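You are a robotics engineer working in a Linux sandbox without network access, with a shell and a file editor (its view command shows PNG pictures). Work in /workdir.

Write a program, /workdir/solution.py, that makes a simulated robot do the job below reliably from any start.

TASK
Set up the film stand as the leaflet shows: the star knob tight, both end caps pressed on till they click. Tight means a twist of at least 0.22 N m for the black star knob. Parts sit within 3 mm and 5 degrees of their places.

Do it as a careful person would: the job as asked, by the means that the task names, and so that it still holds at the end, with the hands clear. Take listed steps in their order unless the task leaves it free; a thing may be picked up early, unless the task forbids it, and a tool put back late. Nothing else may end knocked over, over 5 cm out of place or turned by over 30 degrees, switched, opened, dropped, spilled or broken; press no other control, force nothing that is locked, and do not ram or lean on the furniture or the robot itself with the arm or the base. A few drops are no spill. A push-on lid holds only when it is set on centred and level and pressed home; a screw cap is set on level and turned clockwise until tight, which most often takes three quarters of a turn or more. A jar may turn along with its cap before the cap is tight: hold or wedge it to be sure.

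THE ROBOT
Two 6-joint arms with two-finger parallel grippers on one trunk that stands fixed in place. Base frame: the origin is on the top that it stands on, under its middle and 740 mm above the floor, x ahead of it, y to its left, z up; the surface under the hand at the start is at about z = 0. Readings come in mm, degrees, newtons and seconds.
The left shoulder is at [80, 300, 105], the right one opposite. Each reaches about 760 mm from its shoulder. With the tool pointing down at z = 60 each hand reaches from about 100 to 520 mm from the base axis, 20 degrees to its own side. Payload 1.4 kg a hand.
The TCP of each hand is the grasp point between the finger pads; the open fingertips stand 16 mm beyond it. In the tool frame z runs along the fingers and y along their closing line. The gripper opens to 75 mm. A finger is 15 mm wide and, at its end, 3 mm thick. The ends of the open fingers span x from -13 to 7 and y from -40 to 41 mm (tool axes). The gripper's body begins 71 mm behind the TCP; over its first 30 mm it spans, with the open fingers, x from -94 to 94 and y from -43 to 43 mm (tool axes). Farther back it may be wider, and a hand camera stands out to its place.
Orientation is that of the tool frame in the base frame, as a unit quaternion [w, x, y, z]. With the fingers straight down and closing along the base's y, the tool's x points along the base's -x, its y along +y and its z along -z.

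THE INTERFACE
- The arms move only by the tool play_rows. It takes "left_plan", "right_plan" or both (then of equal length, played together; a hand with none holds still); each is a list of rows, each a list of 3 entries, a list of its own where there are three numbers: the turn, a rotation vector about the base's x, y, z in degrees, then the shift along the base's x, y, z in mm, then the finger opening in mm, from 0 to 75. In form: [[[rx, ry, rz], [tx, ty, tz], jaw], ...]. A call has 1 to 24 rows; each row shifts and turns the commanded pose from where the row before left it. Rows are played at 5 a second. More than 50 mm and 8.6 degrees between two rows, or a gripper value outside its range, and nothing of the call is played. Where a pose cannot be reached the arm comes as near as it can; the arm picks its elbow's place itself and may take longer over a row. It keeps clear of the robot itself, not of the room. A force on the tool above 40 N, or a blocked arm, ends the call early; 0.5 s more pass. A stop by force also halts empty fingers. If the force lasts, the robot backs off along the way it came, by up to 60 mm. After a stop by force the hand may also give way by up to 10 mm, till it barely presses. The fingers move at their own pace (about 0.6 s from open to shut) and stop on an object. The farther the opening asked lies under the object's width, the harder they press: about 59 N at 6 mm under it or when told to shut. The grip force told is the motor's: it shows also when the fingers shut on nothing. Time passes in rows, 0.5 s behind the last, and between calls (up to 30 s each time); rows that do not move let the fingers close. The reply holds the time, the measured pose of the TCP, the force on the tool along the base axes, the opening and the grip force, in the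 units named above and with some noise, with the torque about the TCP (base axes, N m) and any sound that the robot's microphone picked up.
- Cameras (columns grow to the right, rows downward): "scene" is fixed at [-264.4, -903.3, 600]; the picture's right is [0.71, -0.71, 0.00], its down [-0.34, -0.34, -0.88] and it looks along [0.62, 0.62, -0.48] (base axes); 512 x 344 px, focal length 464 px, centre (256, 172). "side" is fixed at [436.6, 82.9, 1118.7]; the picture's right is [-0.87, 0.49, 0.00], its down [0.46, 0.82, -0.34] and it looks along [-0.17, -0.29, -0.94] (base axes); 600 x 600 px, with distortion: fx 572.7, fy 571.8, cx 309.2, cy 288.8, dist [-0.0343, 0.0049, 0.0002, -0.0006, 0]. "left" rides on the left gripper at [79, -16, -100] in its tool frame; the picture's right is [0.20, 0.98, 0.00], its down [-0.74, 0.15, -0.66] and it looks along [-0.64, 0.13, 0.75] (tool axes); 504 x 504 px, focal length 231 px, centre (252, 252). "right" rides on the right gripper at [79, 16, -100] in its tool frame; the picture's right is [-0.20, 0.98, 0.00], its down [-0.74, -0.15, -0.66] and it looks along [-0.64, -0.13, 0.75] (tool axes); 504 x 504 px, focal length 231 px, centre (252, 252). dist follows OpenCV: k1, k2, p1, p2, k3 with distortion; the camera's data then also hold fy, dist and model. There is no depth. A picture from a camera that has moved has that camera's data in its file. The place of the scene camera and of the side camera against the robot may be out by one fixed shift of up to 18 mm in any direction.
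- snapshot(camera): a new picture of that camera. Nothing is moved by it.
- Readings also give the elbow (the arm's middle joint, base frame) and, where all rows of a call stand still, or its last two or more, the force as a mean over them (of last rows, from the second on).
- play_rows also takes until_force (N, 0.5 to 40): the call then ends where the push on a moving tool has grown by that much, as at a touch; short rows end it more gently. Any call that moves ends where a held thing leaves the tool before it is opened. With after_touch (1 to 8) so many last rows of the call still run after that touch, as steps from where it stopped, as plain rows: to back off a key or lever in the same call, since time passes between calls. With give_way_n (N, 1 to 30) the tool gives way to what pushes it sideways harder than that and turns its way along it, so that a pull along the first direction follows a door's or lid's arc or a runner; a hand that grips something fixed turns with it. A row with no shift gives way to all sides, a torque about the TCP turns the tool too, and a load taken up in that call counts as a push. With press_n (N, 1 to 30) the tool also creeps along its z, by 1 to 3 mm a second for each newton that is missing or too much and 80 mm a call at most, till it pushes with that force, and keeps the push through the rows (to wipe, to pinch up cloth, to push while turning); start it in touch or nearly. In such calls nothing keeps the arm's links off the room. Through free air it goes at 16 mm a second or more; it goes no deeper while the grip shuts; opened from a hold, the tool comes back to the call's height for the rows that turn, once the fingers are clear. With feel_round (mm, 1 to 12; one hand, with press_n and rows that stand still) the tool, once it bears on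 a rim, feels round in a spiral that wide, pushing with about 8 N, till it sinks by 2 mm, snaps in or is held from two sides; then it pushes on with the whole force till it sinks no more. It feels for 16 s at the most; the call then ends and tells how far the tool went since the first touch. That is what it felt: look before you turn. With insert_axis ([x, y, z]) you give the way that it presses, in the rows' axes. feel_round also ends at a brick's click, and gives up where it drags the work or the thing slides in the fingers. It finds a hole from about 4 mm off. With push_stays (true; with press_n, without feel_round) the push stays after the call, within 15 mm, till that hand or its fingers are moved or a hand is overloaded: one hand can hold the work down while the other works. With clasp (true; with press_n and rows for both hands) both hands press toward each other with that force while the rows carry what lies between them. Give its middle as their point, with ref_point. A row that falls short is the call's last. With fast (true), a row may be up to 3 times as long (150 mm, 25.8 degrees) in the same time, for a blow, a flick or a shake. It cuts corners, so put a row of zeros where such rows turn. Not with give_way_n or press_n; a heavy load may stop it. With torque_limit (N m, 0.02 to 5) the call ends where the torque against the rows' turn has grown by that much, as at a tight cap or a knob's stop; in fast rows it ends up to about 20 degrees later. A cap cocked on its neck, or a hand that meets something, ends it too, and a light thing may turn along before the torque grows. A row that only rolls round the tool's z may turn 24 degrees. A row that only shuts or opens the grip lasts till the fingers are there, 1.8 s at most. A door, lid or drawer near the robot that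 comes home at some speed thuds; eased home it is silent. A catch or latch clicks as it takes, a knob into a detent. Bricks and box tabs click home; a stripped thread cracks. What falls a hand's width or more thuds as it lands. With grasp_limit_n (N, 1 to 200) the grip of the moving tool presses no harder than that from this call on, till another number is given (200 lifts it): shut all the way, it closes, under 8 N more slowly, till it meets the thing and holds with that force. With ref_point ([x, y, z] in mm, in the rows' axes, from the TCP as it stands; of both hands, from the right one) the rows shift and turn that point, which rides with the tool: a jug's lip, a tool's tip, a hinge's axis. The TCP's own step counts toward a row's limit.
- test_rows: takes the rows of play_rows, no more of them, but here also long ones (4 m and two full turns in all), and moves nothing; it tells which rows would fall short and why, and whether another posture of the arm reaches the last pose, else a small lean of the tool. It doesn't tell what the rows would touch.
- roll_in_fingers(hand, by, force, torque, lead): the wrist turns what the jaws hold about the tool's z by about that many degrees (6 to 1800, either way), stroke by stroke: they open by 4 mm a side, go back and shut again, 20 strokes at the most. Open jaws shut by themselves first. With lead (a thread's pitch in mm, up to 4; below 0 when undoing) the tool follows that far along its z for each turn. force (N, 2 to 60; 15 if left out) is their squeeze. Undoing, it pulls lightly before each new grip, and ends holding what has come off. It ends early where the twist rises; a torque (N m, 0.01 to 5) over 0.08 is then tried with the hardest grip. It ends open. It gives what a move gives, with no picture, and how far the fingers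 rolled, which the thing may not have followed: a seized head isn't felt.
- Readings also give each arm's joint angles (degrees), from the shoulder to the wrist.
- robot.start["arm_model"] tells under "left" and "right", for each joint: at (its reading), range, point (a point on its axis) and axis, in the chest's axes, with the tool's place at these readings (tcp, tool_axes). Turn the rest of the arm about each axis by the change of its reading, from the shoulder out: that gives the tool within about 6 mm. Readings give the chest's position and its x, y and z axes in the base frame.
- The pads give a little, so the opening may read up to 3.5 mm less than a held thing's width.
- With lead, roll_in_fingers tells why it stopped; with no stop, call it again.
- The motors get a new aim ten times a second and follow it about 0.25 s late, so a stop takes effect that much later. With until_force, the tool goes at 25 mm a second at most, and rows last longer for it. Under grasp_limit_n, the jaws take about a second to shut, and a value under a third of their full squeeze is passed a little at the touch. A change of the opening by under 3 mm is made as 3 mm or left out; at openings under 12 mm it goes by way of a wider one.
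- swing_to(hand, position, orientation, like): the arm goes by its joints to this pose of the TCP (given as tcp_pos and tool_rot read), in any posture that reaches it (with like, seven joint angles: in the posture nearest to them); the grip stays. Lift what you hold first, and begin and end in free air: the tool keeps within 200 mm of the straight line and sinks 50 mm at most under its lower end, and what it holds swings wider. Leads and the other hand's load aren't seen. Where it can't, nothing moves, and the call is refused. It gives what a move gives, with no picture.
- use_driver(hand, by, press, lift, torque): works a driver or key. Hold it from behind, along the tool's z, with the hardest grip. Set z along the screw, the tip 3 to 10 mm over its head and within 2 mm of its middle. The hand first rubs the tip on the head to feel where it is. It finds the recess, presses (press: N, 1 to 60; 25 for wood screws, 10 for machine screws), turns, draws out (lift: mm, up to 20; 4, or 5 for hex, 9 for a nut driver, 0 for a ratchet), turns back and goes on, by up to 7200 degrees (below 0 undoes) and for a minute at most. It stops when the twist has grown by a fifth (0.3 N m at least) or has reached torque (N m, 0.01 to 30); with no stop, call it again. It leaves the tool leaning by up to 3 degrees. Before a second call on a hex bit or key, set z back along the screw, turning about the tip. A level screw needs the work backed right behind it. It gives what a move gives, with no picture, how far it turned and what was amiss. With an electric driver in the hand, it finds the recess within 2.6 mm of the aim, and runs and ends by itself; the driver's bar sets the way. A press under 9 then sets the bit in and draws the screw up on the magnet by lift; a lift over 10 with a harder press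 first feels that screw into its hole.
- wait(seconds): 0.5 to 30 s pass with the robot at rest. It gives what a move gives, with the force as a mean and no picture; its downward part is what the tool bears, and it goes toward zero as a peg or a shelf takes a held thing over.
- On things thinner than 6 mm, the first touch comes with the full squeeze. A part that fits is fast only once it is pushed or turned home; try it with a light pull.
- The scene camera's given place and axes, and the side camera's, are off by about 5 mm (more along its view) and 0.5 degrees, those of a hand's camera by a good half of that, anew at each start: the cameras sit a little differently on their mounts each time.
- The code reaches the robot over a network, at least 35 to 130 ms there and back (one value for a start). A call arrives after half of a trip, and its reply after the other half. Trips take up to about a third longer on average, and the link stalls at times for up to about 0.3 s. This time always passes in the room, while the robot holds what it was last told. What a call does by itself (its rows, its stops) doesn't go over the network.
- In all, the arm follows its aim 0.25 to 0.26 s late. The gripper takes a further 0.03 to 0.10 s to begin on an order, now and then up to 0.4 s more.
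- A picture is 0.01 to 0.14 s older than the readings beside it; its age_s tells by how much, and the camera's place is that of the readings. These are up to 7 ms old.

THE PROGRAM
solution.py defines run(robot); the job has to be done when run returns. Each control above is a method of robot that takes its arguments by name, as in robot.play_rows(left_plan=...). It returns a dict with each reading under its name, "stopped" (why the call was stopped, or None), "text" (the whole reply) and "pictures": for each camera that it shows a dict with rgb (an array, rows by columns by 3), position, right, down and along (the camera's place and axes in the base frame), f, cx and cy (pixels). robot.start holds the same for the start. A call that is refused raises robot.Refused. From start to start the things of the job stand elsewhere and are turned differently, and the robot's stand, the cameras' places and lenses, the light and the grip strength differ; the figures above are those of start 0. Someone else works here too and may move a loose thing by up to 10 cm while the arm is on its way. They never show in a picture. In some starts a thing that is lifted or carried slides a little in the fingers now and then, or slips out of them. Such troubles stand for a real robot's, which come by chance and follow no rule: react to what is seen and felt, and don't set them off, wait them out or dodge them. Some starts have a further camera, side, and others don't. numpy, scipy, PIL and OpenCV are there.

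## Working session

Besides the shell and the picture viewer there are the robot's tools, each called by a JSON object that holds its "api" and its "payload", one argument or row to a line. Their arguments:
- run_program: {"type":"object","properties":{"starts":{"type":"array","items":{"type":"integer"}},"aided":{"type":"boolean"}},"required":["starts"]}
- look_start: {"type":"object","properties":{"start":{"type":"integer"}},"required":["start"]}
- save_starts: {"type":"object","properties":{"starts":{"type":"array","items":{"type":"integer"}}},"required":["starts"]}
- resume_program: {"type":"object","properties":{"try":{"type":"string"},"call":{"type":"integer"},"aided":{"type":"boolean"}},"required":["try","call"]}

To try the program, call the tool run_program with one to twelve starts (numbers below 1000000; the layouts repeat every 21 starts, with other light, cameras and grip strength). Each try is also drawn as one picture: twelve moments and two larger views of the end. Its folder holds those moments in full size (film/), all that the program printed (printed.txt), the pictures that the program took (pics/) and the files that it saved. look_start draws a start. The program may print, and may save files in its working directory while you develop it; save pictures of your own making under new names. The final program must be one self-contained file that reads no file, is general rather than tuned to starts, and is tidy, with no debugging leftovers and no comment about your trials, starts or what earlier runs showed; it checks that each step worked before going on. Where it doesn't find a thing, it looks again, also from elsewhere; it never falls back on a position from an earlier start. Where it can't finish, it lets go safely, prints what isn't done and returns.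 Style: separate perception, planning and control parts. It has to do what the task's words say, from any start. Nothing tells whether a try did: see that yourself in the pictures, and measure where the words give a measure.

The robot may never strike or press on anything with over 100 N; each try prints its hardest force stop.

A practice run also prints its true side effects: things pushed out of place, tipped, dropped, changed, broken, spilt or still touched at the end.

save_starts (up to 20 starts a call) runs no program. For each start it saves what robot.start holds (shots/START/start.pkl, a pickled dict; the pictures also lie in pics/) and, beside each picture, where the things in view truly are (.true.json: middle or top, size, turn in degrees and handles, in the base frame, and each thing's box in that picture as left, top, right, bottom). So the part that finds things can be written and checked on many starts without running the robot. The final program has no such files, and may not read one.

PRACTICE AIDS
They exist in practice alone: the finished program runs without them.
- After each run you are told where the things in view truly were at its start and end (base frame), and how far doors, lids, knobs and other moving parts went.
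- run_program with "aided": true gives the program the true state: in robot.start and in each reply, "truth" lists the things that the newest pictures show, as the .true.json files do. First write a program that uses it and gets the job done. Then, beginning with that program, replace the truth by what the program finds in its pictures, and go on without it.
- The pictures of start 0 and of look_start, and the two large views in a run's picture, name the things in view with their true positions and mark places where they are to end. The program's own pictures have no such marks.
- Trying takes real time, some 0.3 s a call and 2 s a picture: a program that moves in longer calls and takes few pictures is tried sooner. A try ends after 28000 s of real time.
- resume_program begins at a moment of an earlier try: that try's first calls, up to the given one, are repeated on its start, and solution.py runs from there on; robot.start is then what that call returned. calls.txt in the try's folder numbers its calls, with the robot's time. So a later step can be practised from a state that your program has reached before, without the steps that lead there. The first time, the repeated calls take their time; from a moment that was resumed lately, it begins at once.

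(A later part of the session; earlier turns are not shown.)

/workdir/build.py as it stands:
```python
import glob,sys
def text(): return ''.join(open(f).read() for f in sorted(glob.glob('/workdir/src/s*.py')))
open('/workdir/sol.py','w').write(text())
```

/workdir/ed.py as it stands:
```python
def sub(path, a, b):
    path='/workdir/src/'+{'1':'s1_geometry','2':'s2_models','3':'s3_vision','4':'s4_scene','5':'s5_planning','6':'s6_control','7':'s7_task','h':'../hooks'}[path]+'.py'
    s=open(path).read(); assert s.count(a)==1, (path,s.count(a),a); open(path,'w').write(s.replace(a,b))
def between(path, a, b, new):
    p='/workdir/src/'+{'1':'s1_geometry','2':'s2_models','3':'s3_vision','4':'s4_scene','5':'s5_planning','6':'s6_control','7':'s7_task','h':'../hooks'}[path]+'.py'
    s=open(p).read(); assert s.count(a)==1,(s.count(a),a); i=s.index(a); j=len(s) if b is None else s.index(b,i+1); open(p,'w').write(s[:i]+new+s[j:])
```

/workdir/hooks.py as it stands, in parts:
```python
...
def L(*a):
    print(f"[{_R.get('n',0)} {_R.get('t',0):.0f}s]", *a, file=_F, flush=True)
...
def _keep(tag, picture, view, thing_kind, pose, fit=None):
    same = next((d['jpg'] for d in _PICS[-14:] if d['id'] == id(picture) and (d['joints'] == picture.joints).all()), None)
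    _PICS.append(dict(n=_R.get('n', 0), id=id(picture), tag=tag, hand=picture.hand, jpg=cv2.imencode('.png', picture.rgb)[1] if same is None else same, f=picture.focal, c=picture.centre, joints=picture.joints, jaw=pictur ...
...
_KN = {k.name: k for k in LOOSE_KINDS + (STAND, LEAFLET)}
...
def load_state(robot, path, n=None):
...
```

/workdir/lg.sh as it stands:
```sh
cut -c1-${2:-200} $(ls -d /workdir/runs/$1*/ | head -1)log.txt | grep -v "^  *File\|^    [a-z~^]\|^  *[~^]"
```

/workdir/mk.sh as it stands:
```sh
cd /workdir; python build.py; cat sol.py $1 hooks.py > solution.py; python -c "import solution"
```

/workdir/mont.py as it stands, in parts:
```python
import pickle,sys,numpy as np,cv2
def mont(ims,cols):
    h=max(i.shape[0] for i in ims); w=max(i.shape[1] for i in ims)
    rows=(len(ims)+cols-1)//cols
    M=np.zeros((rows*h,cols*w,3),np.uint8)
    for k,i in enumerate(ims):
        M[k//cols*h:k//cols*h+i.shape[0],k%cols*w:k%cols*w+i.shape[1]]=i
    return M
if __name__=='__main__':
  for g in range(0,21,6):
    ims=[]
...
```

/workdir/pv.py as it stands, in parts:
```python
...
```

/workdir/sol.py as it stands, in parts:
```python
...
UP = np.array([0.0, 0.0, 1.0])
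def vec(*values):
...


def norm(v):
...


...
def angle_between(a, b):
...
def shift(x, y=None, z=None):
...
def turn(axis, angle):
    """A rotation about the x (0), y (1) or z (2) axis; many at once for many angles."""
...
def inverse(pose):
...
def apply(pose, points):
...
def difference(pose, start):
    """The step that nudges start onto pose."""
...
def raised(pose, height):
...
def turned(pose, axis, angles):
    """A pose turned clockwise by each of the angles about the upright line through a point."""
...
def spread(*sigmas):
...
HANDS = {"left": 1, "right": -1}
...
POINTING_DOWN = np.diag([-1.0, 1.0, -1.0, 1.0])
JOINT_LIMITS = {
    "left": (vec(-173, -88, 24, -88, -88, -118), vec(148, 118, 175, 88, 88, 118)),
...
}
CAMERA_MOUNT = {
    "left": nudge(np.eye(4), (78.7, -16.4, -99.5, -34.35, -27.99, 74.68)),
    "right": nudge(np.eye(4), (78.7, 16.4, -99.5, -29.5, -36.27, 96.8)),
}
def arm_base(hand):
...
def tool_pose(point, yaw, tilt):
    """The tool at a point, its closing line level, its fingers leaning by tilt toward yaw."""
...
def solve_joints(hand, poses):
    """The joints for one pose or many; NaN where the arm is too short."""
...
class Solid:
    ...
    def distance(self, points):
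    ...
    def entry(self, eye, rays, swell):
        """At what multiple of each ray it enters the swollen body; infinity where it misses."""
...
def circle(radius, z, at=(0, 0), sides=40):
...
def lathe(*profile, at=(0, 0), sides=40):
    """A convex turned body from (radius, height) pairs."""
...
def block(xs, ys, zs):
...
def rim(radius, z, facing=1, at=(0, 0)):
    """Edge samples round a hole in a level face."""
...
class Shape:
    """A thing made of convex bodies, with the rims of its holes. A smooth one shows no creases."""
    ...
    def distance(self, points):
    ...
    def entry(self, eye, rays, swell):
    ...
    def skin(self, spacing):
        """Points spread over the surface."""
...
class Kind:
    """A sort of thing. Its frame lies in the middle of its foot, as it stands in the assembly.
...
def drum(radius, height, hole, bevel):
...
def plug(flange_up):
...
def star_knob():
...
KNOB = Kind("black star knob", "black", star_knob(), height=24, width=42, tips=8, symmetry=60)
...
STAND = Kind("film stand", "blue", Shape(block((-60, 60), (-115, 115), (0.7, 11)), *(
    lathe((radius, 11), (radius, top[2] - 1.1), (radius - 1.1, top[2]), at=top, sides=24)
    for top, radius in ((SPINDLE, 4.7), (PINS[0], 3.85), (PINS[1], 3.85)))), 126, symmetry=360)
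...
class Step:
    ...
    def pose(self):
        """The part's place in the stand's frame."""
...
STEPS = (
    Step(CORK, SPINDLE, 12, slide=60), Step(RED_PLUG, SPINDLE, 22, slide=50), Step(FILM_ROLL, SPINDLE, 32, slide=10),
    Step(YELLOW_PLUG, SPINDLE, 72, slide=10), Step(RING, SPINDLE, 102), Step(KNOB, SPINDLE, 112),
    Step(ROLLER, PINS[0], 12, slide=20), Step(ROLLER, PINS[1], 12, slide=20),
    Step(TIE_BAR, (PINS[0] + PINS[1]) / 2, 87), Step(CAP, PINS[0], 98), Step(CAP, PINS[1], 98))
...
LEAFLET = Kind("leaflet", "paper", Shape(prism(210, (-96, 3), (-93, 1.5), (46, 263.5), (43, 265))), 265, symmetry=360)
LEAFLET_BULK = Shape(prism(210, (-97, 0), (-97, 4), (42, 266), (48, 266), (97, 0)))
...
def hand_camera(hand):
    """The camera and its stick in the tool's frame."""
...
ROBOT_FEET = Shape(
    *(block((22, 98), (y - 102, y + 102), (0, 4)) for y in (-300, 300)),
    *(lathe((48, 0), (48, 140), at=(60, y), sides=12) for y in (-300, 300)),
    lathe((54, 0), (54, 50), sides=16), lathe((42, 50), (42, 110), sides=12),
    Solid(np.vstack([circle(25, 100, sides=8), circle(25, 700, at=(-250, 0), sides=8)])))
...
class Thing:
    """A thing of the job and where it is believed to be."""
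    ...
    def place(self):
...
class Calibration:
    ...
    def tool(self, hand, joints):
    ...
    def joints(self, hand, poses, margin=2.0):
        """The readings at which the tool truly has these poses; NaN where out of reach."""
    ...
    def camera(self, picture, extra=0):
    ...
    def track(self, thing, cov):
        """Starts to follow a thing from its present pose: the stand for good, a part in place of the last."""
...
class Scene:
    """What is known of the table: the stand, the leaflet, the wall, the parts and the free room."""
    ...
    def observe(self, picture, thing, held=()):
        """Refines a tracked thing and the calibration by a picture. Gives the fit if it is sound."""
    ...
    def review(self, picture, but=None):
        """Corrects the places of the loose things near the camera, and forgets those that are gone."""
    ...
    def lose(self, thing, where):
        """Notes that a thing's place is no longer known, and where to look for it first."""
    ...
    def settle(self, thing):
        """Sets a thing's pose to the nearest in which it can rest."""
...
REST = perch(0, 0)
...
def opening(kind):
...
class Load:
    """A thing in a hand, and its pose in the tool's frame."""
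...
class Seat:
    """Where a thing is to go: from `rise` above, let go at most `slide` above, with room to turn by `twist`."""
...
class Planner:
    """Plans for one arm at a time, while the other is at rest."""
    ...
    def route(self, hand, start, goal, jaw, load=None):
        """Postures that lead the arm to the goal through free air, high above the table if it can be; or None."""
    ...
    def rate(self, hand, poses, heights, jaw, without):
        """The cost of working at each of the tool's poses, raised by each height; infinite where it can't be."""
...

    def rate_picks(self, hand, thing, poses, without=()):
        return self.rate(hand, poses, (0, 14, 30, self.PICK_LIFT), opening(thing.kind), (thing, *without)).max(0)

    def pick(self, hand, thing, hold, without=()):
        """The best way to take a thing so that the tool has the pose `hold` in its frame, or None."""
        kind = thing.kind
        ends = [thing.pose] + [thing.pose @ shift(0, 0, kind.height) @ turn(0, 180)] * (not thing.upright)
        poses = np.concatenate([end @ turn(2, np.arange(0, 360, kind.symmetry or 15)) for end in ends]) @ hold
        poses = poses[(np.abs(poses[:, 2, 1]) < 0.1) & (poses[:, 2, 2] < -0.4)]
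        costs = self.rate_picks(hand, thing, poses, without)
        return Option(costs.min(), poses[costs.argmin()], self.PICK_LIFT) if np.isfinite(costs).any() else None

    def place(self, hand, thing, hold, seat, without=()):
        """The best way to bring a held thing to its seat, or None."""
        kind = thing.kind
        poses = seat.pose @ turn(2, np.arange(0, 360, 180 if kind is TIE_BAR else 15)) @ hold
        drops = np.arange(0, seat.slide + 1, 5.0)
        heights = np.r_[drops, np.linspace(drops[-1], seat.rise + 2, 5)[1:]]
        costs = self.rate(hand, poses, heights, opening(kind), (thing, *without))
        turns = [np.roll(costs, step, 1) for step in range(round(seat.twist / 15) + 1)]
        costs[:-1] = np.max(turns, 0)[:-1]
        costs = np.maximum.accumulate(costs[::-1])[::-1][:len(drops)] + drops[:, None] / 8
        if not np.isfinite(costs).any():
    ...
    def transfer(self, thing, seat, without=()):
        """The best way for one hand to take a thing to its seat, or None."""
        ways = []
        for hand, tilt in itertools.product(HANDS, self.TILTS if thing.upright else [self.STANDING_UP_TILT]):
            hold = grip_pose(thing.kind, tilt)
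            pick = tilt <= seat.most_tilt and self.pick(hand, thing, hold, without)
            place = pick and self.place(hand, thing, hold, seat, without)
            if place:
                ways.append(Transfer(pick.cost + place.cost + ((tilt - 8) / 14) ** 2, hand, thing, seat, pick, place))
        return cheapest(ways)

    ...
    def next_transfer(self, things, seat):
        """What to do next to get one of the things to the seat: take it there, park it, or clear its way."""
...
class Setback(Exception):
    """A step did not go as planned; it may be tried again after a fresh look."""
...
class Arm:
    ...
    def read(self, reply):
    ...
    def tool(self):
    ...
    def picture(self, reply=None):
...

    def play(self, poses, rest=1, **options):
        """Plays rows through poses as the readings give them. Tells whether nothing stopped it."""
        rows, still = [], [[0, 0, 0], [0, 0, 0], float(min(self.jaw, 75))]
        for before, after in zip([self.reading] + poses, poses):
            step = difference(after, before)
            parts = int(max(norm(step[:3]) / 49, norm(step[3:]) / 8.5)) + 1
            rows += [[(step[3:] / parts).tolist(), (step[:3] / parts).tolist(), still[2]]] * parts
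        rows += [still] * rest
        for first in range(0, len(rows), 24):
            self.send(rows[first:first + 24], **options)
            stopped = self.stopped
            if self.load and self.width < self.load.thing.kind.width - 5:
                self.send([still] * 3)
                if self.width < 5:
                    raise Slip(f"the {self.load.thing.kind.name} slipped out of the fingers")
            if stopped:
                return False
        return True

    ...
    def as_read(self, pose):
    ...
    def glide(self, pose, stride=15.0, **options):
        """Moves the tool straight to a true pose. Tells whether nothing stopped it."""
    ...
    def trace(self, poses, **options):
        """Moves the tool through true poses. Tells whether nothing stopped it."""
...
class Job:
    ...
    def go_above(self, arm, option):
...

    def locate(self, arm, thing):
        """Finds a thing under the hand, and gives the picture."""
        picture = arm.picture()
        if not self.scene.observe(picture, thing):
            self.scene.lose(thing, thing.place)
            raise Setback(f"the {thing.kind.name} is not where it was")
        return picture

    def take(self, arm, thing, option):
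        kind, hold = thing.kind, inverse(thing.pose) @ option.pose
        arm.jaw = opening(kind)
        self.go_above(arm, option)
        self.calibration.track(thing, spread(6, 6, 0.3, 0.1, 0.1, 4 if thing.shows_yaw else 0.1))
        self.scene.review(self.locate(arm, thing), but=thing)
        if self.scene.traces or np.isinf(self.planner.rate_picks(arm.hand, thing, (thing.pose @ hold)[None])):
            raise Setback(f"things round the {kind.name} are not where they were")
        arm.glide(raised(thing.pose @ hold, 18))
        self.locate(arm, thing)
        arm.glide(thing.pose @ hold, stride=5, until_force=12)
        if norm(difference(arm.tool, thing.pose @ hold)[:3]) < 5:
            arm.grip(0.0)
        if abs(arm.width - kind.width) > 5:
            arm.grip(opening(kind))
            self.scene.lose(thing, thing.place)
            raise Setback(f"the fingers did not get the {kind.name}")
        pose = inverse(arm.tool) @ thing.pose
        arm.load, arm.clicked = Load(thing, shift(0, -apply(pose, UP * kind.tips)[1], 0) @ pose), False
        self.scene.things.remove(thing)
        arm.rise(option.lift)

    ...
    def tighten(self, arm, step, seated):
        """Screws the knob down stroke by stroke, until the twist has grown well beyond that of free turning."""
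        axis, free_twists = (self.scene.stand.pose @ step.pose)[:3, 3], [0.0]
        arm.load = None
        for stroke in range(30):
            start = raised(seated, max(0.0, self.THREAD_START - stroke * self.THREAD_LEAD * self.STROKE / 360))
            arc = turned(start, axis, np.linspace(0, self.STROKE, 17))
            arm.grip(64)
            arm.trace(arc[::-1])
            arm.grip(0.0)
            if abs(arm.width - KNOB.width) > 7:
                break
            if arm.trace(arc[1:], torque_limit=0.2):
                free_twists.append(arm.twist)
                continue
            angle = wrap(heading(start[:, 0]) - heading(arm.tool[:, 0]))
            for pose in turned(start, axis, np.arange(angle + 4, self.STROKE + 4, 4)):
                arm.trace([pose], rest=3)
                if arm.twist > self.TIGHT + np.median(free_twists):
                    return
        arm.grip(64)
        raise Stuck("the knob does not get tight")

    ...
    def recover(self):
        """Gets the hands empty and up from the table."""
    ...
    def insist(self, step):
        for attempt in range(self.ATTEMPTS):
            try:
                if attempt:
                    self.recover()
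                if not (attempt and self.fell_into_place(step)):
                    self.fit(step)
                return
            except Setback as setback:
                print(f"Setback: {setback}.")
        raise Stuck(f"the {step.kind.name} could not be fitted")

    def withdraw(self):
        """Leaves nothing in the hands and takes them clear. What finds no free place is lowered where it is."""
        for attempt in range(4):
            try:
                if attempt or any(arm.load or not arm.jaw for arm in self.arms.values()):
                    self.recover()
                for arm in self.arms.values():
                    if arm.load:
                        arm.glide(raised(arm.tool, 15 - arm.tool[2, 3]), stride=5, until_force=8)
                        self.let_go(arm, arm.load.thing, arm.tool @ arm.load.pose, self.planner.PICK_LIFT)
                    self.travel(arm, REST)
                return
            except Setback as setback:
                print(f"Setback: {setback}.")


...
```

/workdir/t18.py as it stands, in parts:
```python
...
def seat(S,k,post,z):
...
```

```bash
cd /workdir; sed -n '222,254p' runs/027_start22/calls.txt | awk '{printf "%s:%s ", $1, $2}'; cat > x1.py <<'EOF'

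def run(robot):
    J, _ = load_state(robot, '/workdir/runs/027_start22/state163.pkl', 252)
    a = J.arms['left']; a.load = None; a.jaw = 64
    L(robot.start['text'][:330])
    for k in range(2):
        p = a.picture(); _keep('look', p, J.calibration.camera(p), KNOB, J.scene.stand.pose @ STEPS[5].pose); a.play([], rest=10)
        L(a.tool[:3, 3], a.joints)
EOF
ls runs/027_start22/state*; bash mk.sh x1.py
```

```text
222:434.9 223:436.6 224:438.2 225:439.6 226:441.0 227:442.4 228:443.9 229:445.3 230:446.7 231:448.1 232:449.6 233:451.0 234:452.4 235:453.8 236:455.2 237:456.7 238:458.1 239:459.5 240:460.9 241:462.3 242:463.7 243:465.2 244:466.6 245:468.0 246:469.4 247:470.8 248:472.2 249:473.7 250:475.1 251:476.3 252:480.5 253:481.9 254:483.4 runs/027_start22/state110.pkl
runs/027_start22/state117.pkl
runs/027_start22/state128.pkl
runs/027_start22/state131.pkl
runs/027_start22/state145.pkl
runs/027_start22/state156.pkl
runs/027_start22/state163.pkl
runs/027_start22/state255.pkl
runs/027_start22/state52.pkl
runs/027_start22/state59.pkl
runs/027_start22/state74.pkl
runs/027_start22/state81.pkl
runs/027_start22/state92.pkl
runs/027_start22/state99.pkl
```

{"api": "resume_program", "payload": {
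  "try": "027_start22",
  "call": 252
}}

```text
start 22: the program ran to its end; ended at 486 s after 4 calls; force stops 0; side effects: film knob is still touched; picture: runs/032_start22/film.png
truly, at the start (base frame, mm): cork brake disc middle [293.0, 310.0, 5.0], turned 6.0 degrees; red core plug middle [486.0, 294.0, 15.0], turned -19.0 degrees; black film roll middle [547.0, 211.0, 30.0], turned -84.0 degrees; yellow core plug middle [452.0, 451.0, 15.0], turned -29.0 degrees; steel pressure ring middle [622.0, 317.0, 5.0], turned 42.0 degrees; white guide roller middle [210.0, 186.0, 38.0], turned 149.0 degrees; white guide roller middle [71.0, -120.0, 38.0], turned -44.0 degrees; tie bar middle [265.0, 181.0, 5.0], turned 21.0 degrees; black star knob middle [156.0, -18.0, 12.0], turned 85.0 degrees; green end cap middle [190.0, 134.0, 8.0], turned 80.0 degrees; green end cap middle [75.0, 42.0, 8.0], turned -118.0 degrees; roller holder middle [237.0, -74.0, 20.0], turned -135.0 degrees; leaflet middle [501.0, -92.0, 133.0], turned -131.0 degrees
truly, at the end (base frame, mm): cork brake disc middle [403.0, 163.0, 17.0], turned -21.0 degrees; red core plug middle [403.0, 163.0, 37.0], turned -60.0 degrees; black film roll middle [402.0, 164.0, 62.0], turned -96.0 degrees; yellow core plug middle [402.0, 163.0, 87.0], turned -73.0 degrees; steel pressure ring middle [402.0, 162.0, 107.0], turned 16.0 degrees; white guide roller middle [210.0, 186.0, 38.0], turned 149.0 degrees; white guide roller middle [71.0, -120.0, 38.0], turned -44.0 degrees; tie bar middle [265.0, 181.0, 5.0], turned 21.0 degrees; black star knob middle [403.0, 163.0, 126.0], turned 2.0 degrees; green end cap middle [190.0, 134.0, 8.0], turned 80.0 degrees; green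 end cap middle [75.0, 42.0, 8.0], turned -118.0 degrees; leaflet middle [501.0, -92.0, 133.0], turned -131.0 degrees; roller holder middle [237.0, -74.0, 20.0], turned -135.0 degrees
```

```bash
cd /workdir && bash lg.sh 032 260; python -W ignore pv.py 032 500 253lw 255lw
```

```text
[252 0s] time_s: 480.5
left_tcp_pos: [417.7, 155.1, 141.2]
left_tool_rot: [0.088, -0.338, 0.937, 0.026]
left_ft_force: [0.1, 2.0, 0.6]
left_moment: [0.01, 0.01, -0.09]
left_gripper_width: 63.9
left_gripper_force: 0.3
left_joint angles: [20.3, 25.8, 0.0, 68.1, 80.4, 98.8, 59.6]
left_elbow: [186.1, 252.9, 343.0]
right_tcp_pos: [244.8, -301
[254 483s] [420.07 159.65 139.02] [-20.26  25.72  68.09  80.34   8.77  59.48]
[256 486s] [420.08 159.66 139.05] [-20.3   25.78  67.99  80.47   8.87  59.67]
[256 486s] real 3.5949673652648926
```

View /workdir/view/a.png

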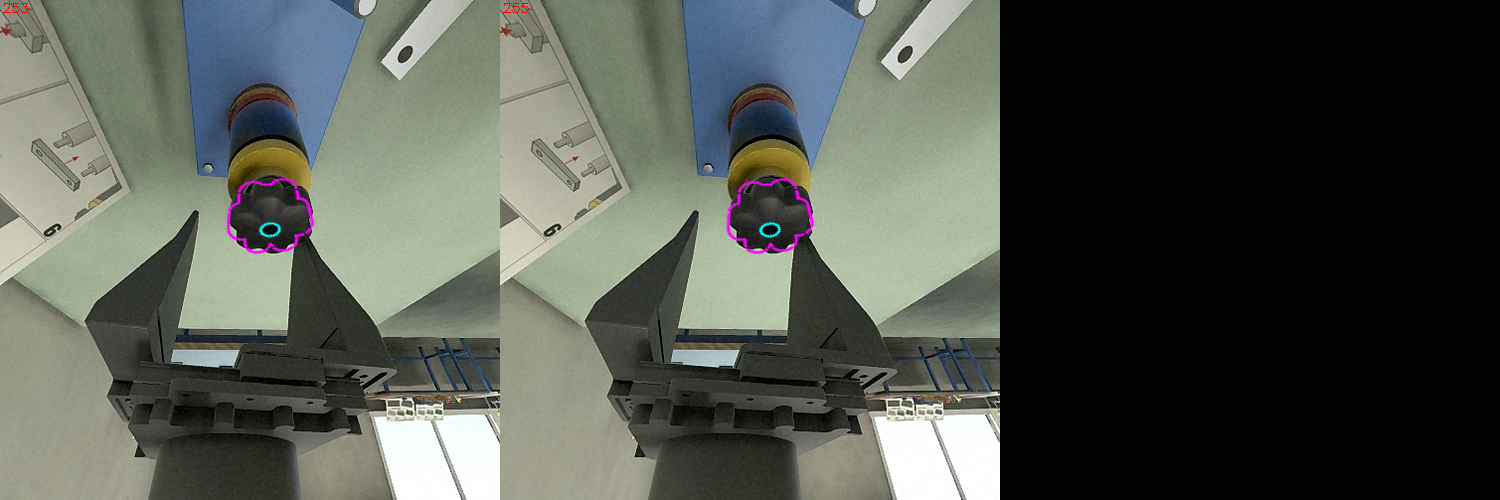

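```bash
cd /workdir; python - <<'EOF'
from ed import *
between('1','JOINT_LIMITS = {','CAMERA_MOUNT','''# The elbow is kept some degrees from its end: at full stretch the hand strays from where it is read.
JOINT_LIMITS = {
    "left": (vec(-173, -88, 31, -88, -88, -118), vec(148, 118, 175, 88, 88, 118)),
    "right": (vec(-148, -88, 31, -88, -88, -118), vec(173, 118, 175, 88, 88, 118)),
}
''')
between('6','    def play(self','        rows += [still] * rest','''    def play(self, poses, rest=1, start=None, **options):
        """Plays rows through poses as the readings give them. Tells whether nothing stopped it.

        A hand that is held by the work names its own start: what it gives way by must not be made up.
        The elbow is moved the more slowly the more it is stretched.
        """
        rows, still = [], [[0, 0, 0], [0, 0, 0], float(min(self.jaw, 75))]
        poses = np.array([self.reading if start is None else start] + poses)
        elbows = np.nan_to_num(solve_joints(self.hand, poses)[:, 2])
        for k in range(1, len(poses)):
            step, (least, most) = difference(poses[k], poses[k - 1]), sorted(elbows[k - 1:k + 1])
            parts = int(max(norm(step[:3]) / 49, norm(step[3:]) / 8.5, (most - least) / max(1.5, least / 5 - 4.8))) + 1
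            rows += [[(step[3:] / parts).tolist(), (step[:3] / parts).tolist(), still[2]]] * parts
''')
sub('7','''            for pose in turned(start, axis, np.arange(angle + 4, self.STROKE + 4, 4)):
                arm.trace([pose], rest=3)
''','''            arc = [arm.as_read(pose) for pose in turned(start, axis, np.arange(angle, self.STROKE + 4, 4))]
            for before, after in zip(arc, arc[1:]):
                arm.play([after], rest=3, start=before)
''')
sub('7','''                if attempt or any(arm.load or not arm.jaw for arm in self.arms.values()):
                    self.recover()
''','''                self.recover()
''')
sub('7','''        for attempt in range(4):
            try:
                self.recover()''','''        for _ in range(4):
            try:
                self.recover()''')
sub('5','''    def rate_picks(self, hand, thing, poses, without=()):
        return self.rate(hand, poses, (0, 14, 30, self.PICK_LIFT), opening(thing.kind), (thing, *without)).max(0)
''','''    def rate_picks(self, hand, thing, poses, without=()):
        """The cost of taking a thing at each of the tool's poses; the camera has to see it on the way down."""
        costs = self.rate(hand, poses, (0, 14, 30, self.PICK_LIFT), opening(thing.kind), (thing, *without)).max(0)
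        near = [t for t in [self.scene.stand] + self.scene.things
                if t not in (thing, *without) and norm(t.place - thing.place) < 220]
        points = thing.inside
        for k in np.flatnonzero(np.isfinite(costs)):
            eye, shown = (raised(poses[k], self.PICK_LIFT) @ CAMERA_MOUNT[hand])[:3, 3], np.ones(len(points), bool)
            for other in near:
                shown &= other.kind.shape.entry(
                    apply(inverse(other.pose), eye), (points - eye) @ other.pose[:3, :3], 2.0) > 1
            costs[k] += 5 * (1 - shown.mean()) if shown.mean() > 0.35 else np.inf
        return costs

    def is_free(self, thing, seat, without=()):
        """Whether no loose thing is in a thing's own way down to its seat."""
        poses = np.array([raised(seat.pose, height) for height in np.arange(0, seat.rise, 5)])
        points = apply(poses, thing.kind.shape.skin(6))
        return all(other.kind.shape.distance(apply(inverse(other.pose), points)).min() > 4
                   for other in self.scene.things
                   if not other.fitted and other not in (thing, *without) and norm(other.place - seat.pose[:3, 3]) < 200)
''')
sub('5','''        ways = []
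        for hand, tilt in itertools''','''        if not self.is_free(thing, seat, without):
            return None
        ways = []
        for hand, tilt in itertools''')
between('7','    def locate(self','        arm.glide(thing.pose @ hold, stride=5','''    def take(self, arm, thing, option):
        kind, hold = thing.kind, inverse(thing.pose) @ option.pose
        arm.jaw = opening(kind)
        self.go_above(arm, option)
        self.calibration.track(thing, spread(6, 6, 0.3, 0.1, 0.1, 4 if thing.shows_yaw else 0.1))
        picture = arm.picture()
        if not self.scene.observe(picture, thing):
            self.scene.lose(thing, thing.place)
            raise Setback(f"the {kind.name} is not where it was")
        self.scene.review(picture, but=thing)
        if self.scene.traces or np.isinf(self.planner.rate_picks(arm.hand, thing, (thing.pose @ hold)[None])):
            raise Setback(f"things round the {kind.name} are not where they were")
        arm.glide(raised(thing.pose @ hold, 18))
        self.scene.observe(arm.picture(), thing)
''')
EOF
cat t18.py; ls view/S*.pkl | wc -l; cat truth.py | head -30
```

```text
from dev import *
KN={k.name:k for k in LOOSE_KINDS}
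class A: pass
def load(i):
    e,st,lf,wall,bare,th=pickle.load(open(f'view/S{i}.pkl','rb')); S=Scene(); S.calibration.errors=e; S.stand=Thing(STAND,st); S.leaflet=Thing(LEAFLET,lf); S.wall=wall; S.bare=bare
    S.cells=np.stack(np.meshgrid(np.arange(-150, 950, 5.0), np.arange(-900, 900, 5.0), [0.0],indexing="ij"), -1)[:, :, 0]
    S.things=[Thing(KN[n],p) for n,p in th]
    for t in S.things: t.pose=raised(t.pose,S.floor_height(t)-t.bottom+t.kind.shape.corners[:,2].min()*t.upright)
    arms={}
    for h in HANDS: a=A(); a.hand=h; a.joints=perch(0,0); arms[h]=a
    return S,Planner(S,arms)
def seat(S,k,post,z):
    return Seat(S.stand.pose@shift(*post[:2],z)@turn(2,heading(PINS[1]-PINS[0])),post[2]-z+6,{CORK:50,RED_PLUG:40,FILM_ROLL:10,YELLOW_PLUG:10,ROLLER:10}.get(k,0),120 if k is KNOB else 0)
if __name__=='__main__':
  for i in map(int,sys.argv[1:]):
    S,P=load(i); o=''; t0=time.time()
    for k,post,z in STEPS:
        se=seat(S,k,post,z); T=[t for t in S.things if t.kind is k and not t.fitted]
        if not T: o+=' none'; continue
        t=T[0]; w=P.transfer(t,se) if t.upright else None; nm=k.name.split()[-1][:4]
        if not w:
            w,stop=P.parking(t,se); o+=f' {nm}>'+(f'{w.hand[0]}{w.tilt}:{w.cost:.0f}' if w else 'FAIL'); nm=''
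            if w: t.pose=stop.pose; w=P.transfer(t,se)
        if w: o+=f'{" "*bool(nm)}{nm or ">"}:{w.hand[0]}{w.tilt}:{w.cost:.0f}'+(f'd{se.rise-w.place.lift:.0f}' if se.rise>w.place.lift else '')
        t.pose=se.pose; t.fitted=True
    print(i,o,f'{time.time()-t0:.0f}s',flush=True)
21
import json,glob,numpy as np
def truth(i):
    T={}
    for s in (i%21,i%21+21):
      for f in glob.glob(f'/workdir/shots/{s}/pics/*.true.json'):
        for t in json.load(open(f))['things']:
            if not any(k[0]==t['name'] and np.linalg.norm(np.subtract(k[1],t['centre']))<6 for k in T): T[(t['name'],tuple(t['centre']))]=t
    return list(T.values())

_t=truth
def truth(i):
    T=_t(i); X={13:(605,282,-94),14:(622,-282,-92),20:(629,-272,-90)}.get(i%21)
    return T+([dict(name='leaflet',centre=[X[0],X[1],133],yaw=X[2],tilt=0)] if X and not any(t['name']=='leaflet' for t in T) else [])
```

```bash
cd /workdir && cat all.sh; cat > t18.py <<'EOF'
from off import *
import time, itertools
L=lambda *a:None
def load(i):
    e,st,lf,wall,bare,th=pickle.load(open(f'view/S{i}.pkl','rb')); S=Scene(); S.calibration.errors=e; S.stand=Thing(STAND,st); S.leaflet=Thing(LEAFLET,lf); S.wall=wall; S.bare=bare
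    S.cells=np.stack(np.meshgrid(np.arange(-150, 950, 5.0), np.arange(-900, 900, 5.0), [0.0],indexing="ij"), -1)[:, :, 0]
    S.things=[Thing(_KN[n],p) for n,p in th]
    for t in S.things: S.settle(t)
    return S,Planner(S)
import off; off.L=L; _KN=off._KN
def plan(S,P,steps=STEPS):
    o=''; at={h:REST for h in HANDS}
    for step in steps:
        se=Seat(S.stand.pose@step.pose,step.depth+11,step.slide,120*(step.kind is KNOB),32)
        for _ in range(5):
            T=[t for t in S.things if t.kind is step.kind and not t.fitted]
            if not T: o+=' none'; break
            w=P.next_transfer(T,se)
            if not w: o+=f' FAIL({step.kind.name})'; T[0].pose=se.pose; T[0].fitted=True; break
            t=w.thing; h=w.hand; C=S.calibration
            a=C.joints(h,raised(w.pick.pose,w.pick.lift),-1); b=C.joints(h,raised(w.place.pose,w.place.lift),-1)
            r1=P.route(h,at[h],a,opening(t.kind)); S.things.remove(t)
            r2=P.route(h,a,b,t.kind.width,Load(t,inverse(w.pick.pose)@t.pose)); S.things.append(t)
            at={k:REST for k in HANDS}; at[h]=b
            nm={'white guide roller':'rlr'}.get(t.kind.name,t.kind.name.split()[-1][:3])
            o+=f' {nm}{"" if w.seat is se else ">"}{h[0]}{angle_between(w.place.pose[:3,2],-UP):.0f}'+(f':{w.cost:.0f}' if w.cost>11 else '')+('' if r1 and r2 else ' NOROUTE')
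            t.pose=w.seat.pose
            if w.seat is se: t.fitted=True; break
    return o
if __name__=='__main__':
  for i in map(int,sys.argv[1:]):
    S,P=load(i); t0=time.time(); print(i,plan(S,P),f'{time.time()-t0:.0f}s',flush=True)
EOF
bash mk.sh; timeout 560 bash all.sh t18.py
```

```text
export OMP_NUM_THREADS=1 OPENBLAS_NUM_THREADS=1; python build.py; (python -W ignore $1 0 1 2 3 4 5 6 7 8 9 10 > o1 2>&1 & sleep 1; python -W ignore $1 11 12 13 14 15 16 17 18 19 20 >o2 2>&1; wait); cat o1 o2
0  disr8 plur32 rolr16 plur8 rinr32 knor16 rlrr8 rlrr8 barr8 capr8 capr8 14s
1  disl8 plul16 roll16 plul8 rinl24 knol8 rlrl8 rlrl16 barl8 capl8 cap>r0 capl8 20s
2  rlr>l8 disl8 plul8 rol>l40 roll16 plul8 rinl16 knol8 rlrl8 rlrl8 barl0 capr24 cap>r40 capl8 34s
3  disr8 plur8 roll32 plur8 rinr8 knor32 rlrr8 rlr>r40 rlrr16 barr8 capr8 capr8 17s
4  disl16 plul16 roll16 plul24 rinl32 knol24 rlrl16 rlrl16 barl8 capl8 capr16 14s
5  rlr>l8 disl16 plul16 rol>l40:13 roll16 plul24 rinl16 knol16 rlrl8 rlrl16 barl8 capl8 capl8 26s
6  disr16 plur8 rolr8 plur8 rinr24 knor8 rlrr8 rlrr16 barr8 capr8 capr0 10s
7  FAIL(cork brake disc) plul16 roll8 plul8 rinl8 kno>r8 knol8 rlrl8 rlrl8 barl0 capl8 capl8 40s
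8  disl8 plul24 roll8 plul16 FAIL(steel pressure ring) kno>r16 knol8 rlrl8 rlrl16 barl8 capl8 capl8 18s
9  disl8 plul16 roll8 plu>l40 plul8 rinl8 knol8 rlrl8 rlrl8 barr24 NOROUTE capl8 capr16 17s
10  disr8 plur8 rolr8 plur8 rinr16 knor16 rlr>r40 rlrr8 FAIL(white guide roller) barr8 capr8 capr8 18s
11  disl8 plul8 roll8 plul8 rinl8 knol32 rlrl8 rlrl8 barl8 capl16 capl32 13s
12  disl8 plul8 roll16 plul16 rinl8 kno>r0 knol16 rlrl8 rlrr16 barl8 capl8 capl8 16s
13  disl8 plul8 roll16 plul8 rinl16 knol8 rlrl32 rlr>l58:22 rlrl16 bar>r16 barl8 capl8 capl16 17s
14  disr24 plur32 rolr24 plur8 rinr8 knor8 rlrr8 rlrr8 none capr8 capr8 13s
15  disl8 plul16 roll24 plul16 rin>l40 rinl8 kno>r32 knol8 rlrl8 rlrl16 barl8 capl8 capr16 19s
16  disl16 plu>l40:14 plul16 roll16 plul16 rinl16 kno>r8 knol8 rlrl8 rlrl16 barl8 capl8 capl8 22s
17  rlr>r8 disr8 plur0 rolr8 plur8 rinr8 knor32 rlrr8 rlrr16 barr0 capr8 FAIL(green end cap) 39s
18  disl8 plul8 roll8 plul8 rinl8 knol32 rlrl8 rlrl24 barl8 capl8 capl8 12s
19  rlr>l8 disl8 FAIL(red core plug) roll16 plu>l46:12 plul16 rinl16 kno>r8 knol16 rlrl8 rlrl16 barr32 capl8 capl8 27s
20  disr8 plur8 rol>l8 rolr16 plur8 rinr16 knor16 rlrr16 rlrr16 barr8 capr8 capr8 16s
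```

```bash
cd /workdir && cat > t23.py <<'EOF'
from t18 import *
COL={'brown':(60,110,170),'red':(0,0,220),'yellow':(0,210,230),'dusky':(50,50,50),'black':(0,0,0),'pale':(160,160,160),'green':(0,160,0),'blue':(220,120,40),'paper':(180,200,200)}
def plot(S,tag='',k=.45):
    im=np.full((int(950*k),int(1500*k),3),255,np.uint8); px=lambda p:np.c_[(750-p[:,1])*k,(830-p[:,0])*k].astype(np.int32)
    c=px(S.cells[S.bare][::3]); c=c[(c>=0).all(1)&(c[:,0]<im.shape[1])&(c[:,1]<im.shape[0])]; im[c[:,1],c[:,0]]=(190,230,190)
    for sh,po,co in [(ROBOT_FEET,np.eye(4),(90,90,90)),(LEAFLET_BULK,S.leaflet.pose,COL['paper'])]+[(t.kind.shape,t.pose,COL[t.kind.colour]) for t in [S.stand]+S.things]:
        for s in sh.solids: h=cv2.convexHull(px(apply(po,s.corners))); cv2.fillPoly(im,[h],co); cv2.polylines(im,[h],True,(0,0,0))
    for h in HANDS:
        for r in (500,600,700): cv2.circle(im,tuple(px(arm_base(h)[None])[0].tolist()),int(r*k),(230,200,200))
    cv2.putText(im,tag,(5,20),0,.6,(0,0,255),2); return im
if __name__=='__main__':
    ims=[]
    for i in map(int,sys.argv[1:]):
        S,P=load(i); ims.append(plot(S,str(i)))
        print(i,[(t.kind.name.split()[-1],t.place.round().astype(int).tolist(),int(min(norm((t.place-arm_base(h))[:2]) for h in HANDS))) for t in S.things if min(norm((t.place-arm_base(h))[:2]) for h in HANDS)>600 or not t.upright])
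    cv2.imwrite('view/a.png',mont(ims,2))
EOF
python -W ignore t23.py 7 8 9 10 17 19
```

```text
7 []
8 [('ring', [710, 322, 0], 649)]
9 [('plug', [650, 432, 0], 605)]
10 [('roller', [232, -253, 11], 178)]
17 [('cap', [700, -390, 0], 646)]
19 [('plug', [753, 282, 0], 692), ('plug', [674, 459, 0], 633)]
```

View /workdir/view/a.png

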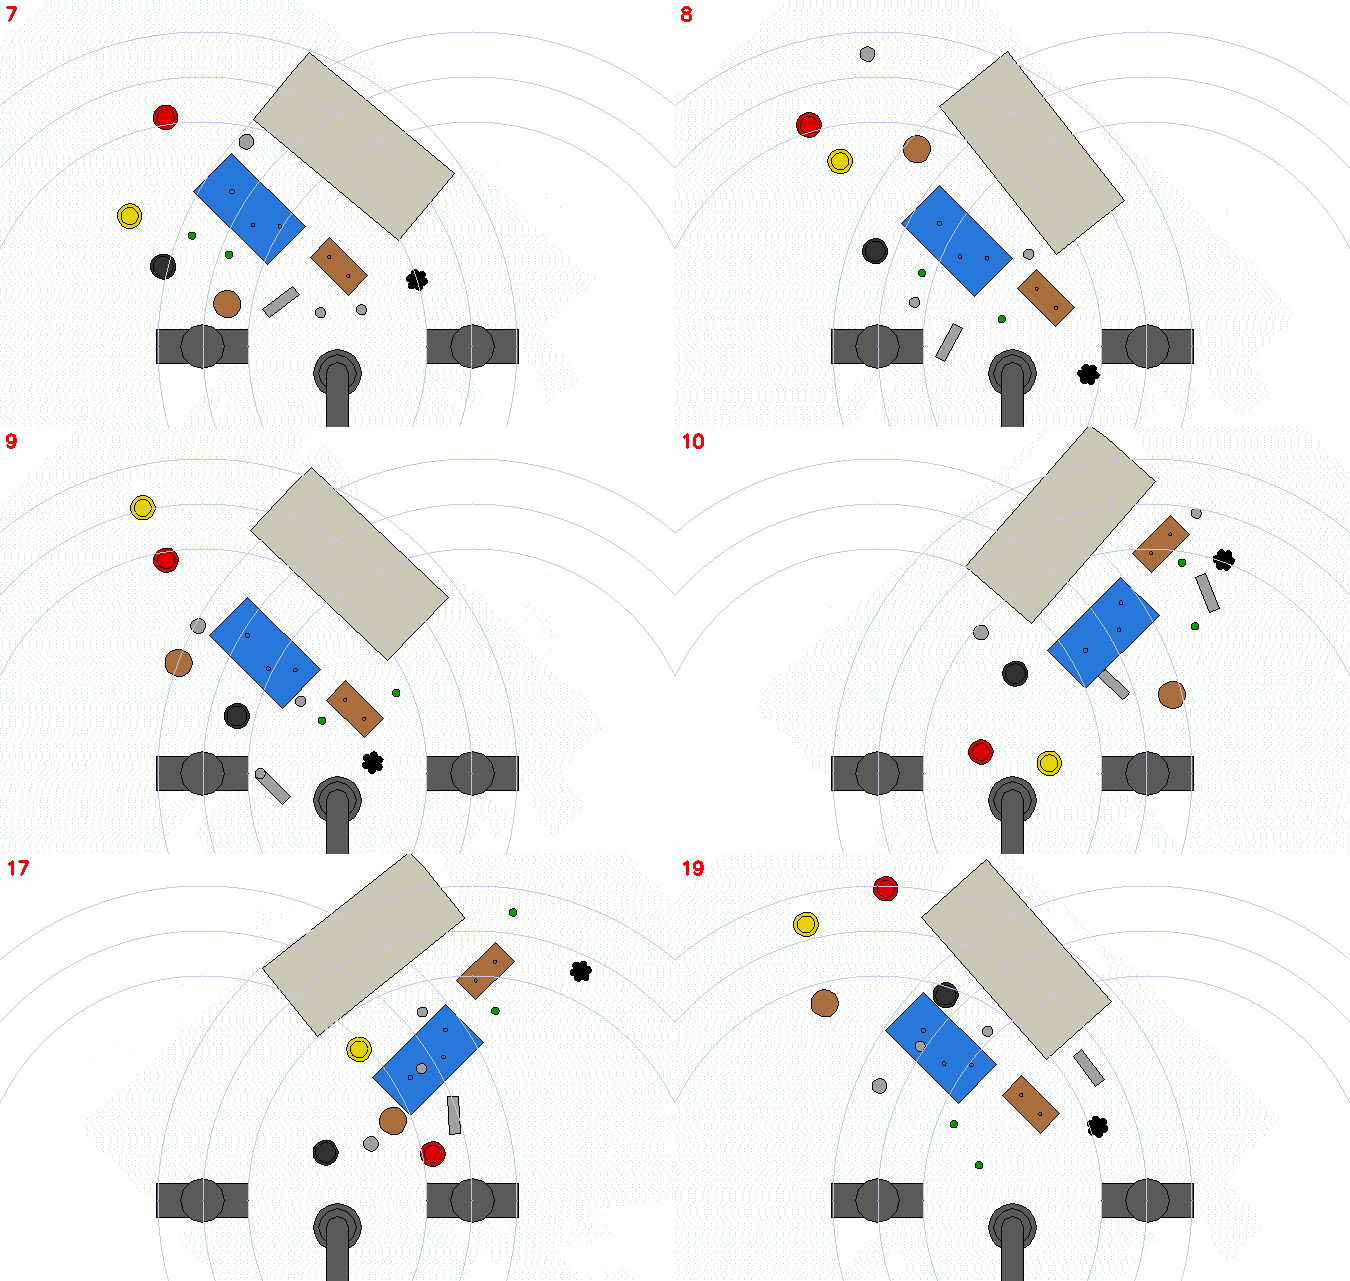

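```bash
cd /workdir && python - <<'EOF'
from ed import *
# ---- models: several grips per kind
between('2','''    It is held across its y,''','def drum(','''    It is held across its y. Each of its `grips` tells how wide it is there and how far above its foot the
    fingertips are; the first is the usual one. It looks the same after a turn by `symmetry` (0: any turn),
    and it may lie in any of its `rests`.
    """
    name: str
    colour: str
    shape: Shape
    height: float
    grips: tuple = ()
    symmetry: float = 0.0
    count: int = 1
    rests: tuple = (np.eye(4),)

    @property
    def opening(self):
        return min(75.0, self.grips[0][0] + 17.0)


''')
between('2','CORK = Kind(','HOLDER = Kind','''CORK = Kind("cork brake disc", "brown", drum(30, 10, 5.5, 0.3), 10, ((60, 2.5), (60, 4.5)))
RED_PLUG = Kind("red core plug", "red", plug(flange_up=False), 30, ((54, 2.5), (37, 16)))
FILM_ROLL = Kind("black film roll", "dusky", Shape(
    lathe((27.6, 4.6), (27.6, 55.4)), lathe((21.8, 0), (21.8, 60)), rims=[rim(19, 60), rim(19, 0, -1)]),
    60, ((56, 24), (56, 36)))
YELLOW_PLUG = Kind("yellow core plug", "yellow", plug(flange_up=True), 30, ((54, 18), (54, 21)))
RING = Kind("steel pressure ring", "pale", drum(16, 10, 6.2, 0.2), 10, ((32, 2.5), (32, 4.5)))
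KNOB = Kind("black star knob", "black", star_knob(), 24, ((42, 8), (42, 13)), symmetry=60)
ROLLER = Kind("white guide roller", "pale", drum(11, 75, 4.5, 0.4), 75, ((22, 42), (22, 58)), count=2,
              rests=(np.eye(4), shift(-37.5, 0, 11) @ turn(1, 90)))
TIE_BAR = Kind("tie bar", "pale", Shape(block((-42, 42), (-12, 12), (0.2, 9.8)), rims=[
    rim(4.5, z, facing, (x, 0)) for x in (-30.1, 30.1) for z, facing in ((9.8, 1), (0.2, -1))]),
    10, ((24, 2.5), (24, 4.5)), symmetry=180)
CAP = Kind("green end cap", "green", Shape(lathe((7.5, 0), (8, 0.5), (8, 14.5), (6.8, 15.5), (5, 16)), smooth=True),
           16, ((16, 4), (16, 8)), count=2)
''')
EOF
python build.py; cat > t24.py <<'EOF'
from off import *
def gp(tips,tilt):
    pose = tool_pose(np.zeros(3), 0, tilt)
    on_axis, *corners = apply(pose, np.array([(1 + tilt / 15, 0, 16), (-4.4, 0, 16), (6, 0, 16)]))
    return shift(-on_axis[0], 0, tips - min(corner[2] for corner in corners)) @ pose
for t in (32,40,43,46,49,52,55,58,64,70):
    g=gp(0,t); low=apply(g,hand_camera('left').corners)[:,2].min(); tips=max(2.5,6-low)
    rs=np.arange(500,760.); 
    def reach(lift,e):
        q=solve_joints('left',np.array([shift(arm_base('left')[0]+r,300,lift)@gp(tips,t) for r in rs])); return rs[q[:,2]>e].max()
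    print(t,round(low,1),round(tips,1),reach(0,33),reach(50,33),reach(0,28))
EOF
python -W ignore t24.py
```

```text
32 42.8 2.5 604.0 587.0 608.0
40 24.2 2.5 641.0 625.0 644.0
43 17.0 2.5 654.0 639.0 658.0
46 9.9 2.5 667.0 653.0 671.0
49 2.7 3.3 680.0 666.0 683.0
52 -5.7 11.7 690.0 677.0 693.0
55 -14.3 20.3 700.0 687.0 703.0
58 -22.9 28.9 710.0 697.0 713.0
64 -39.8 45.8 728.0 715.0 731.0
70 -56.3 62.3 744.0 732.0 747.0
```

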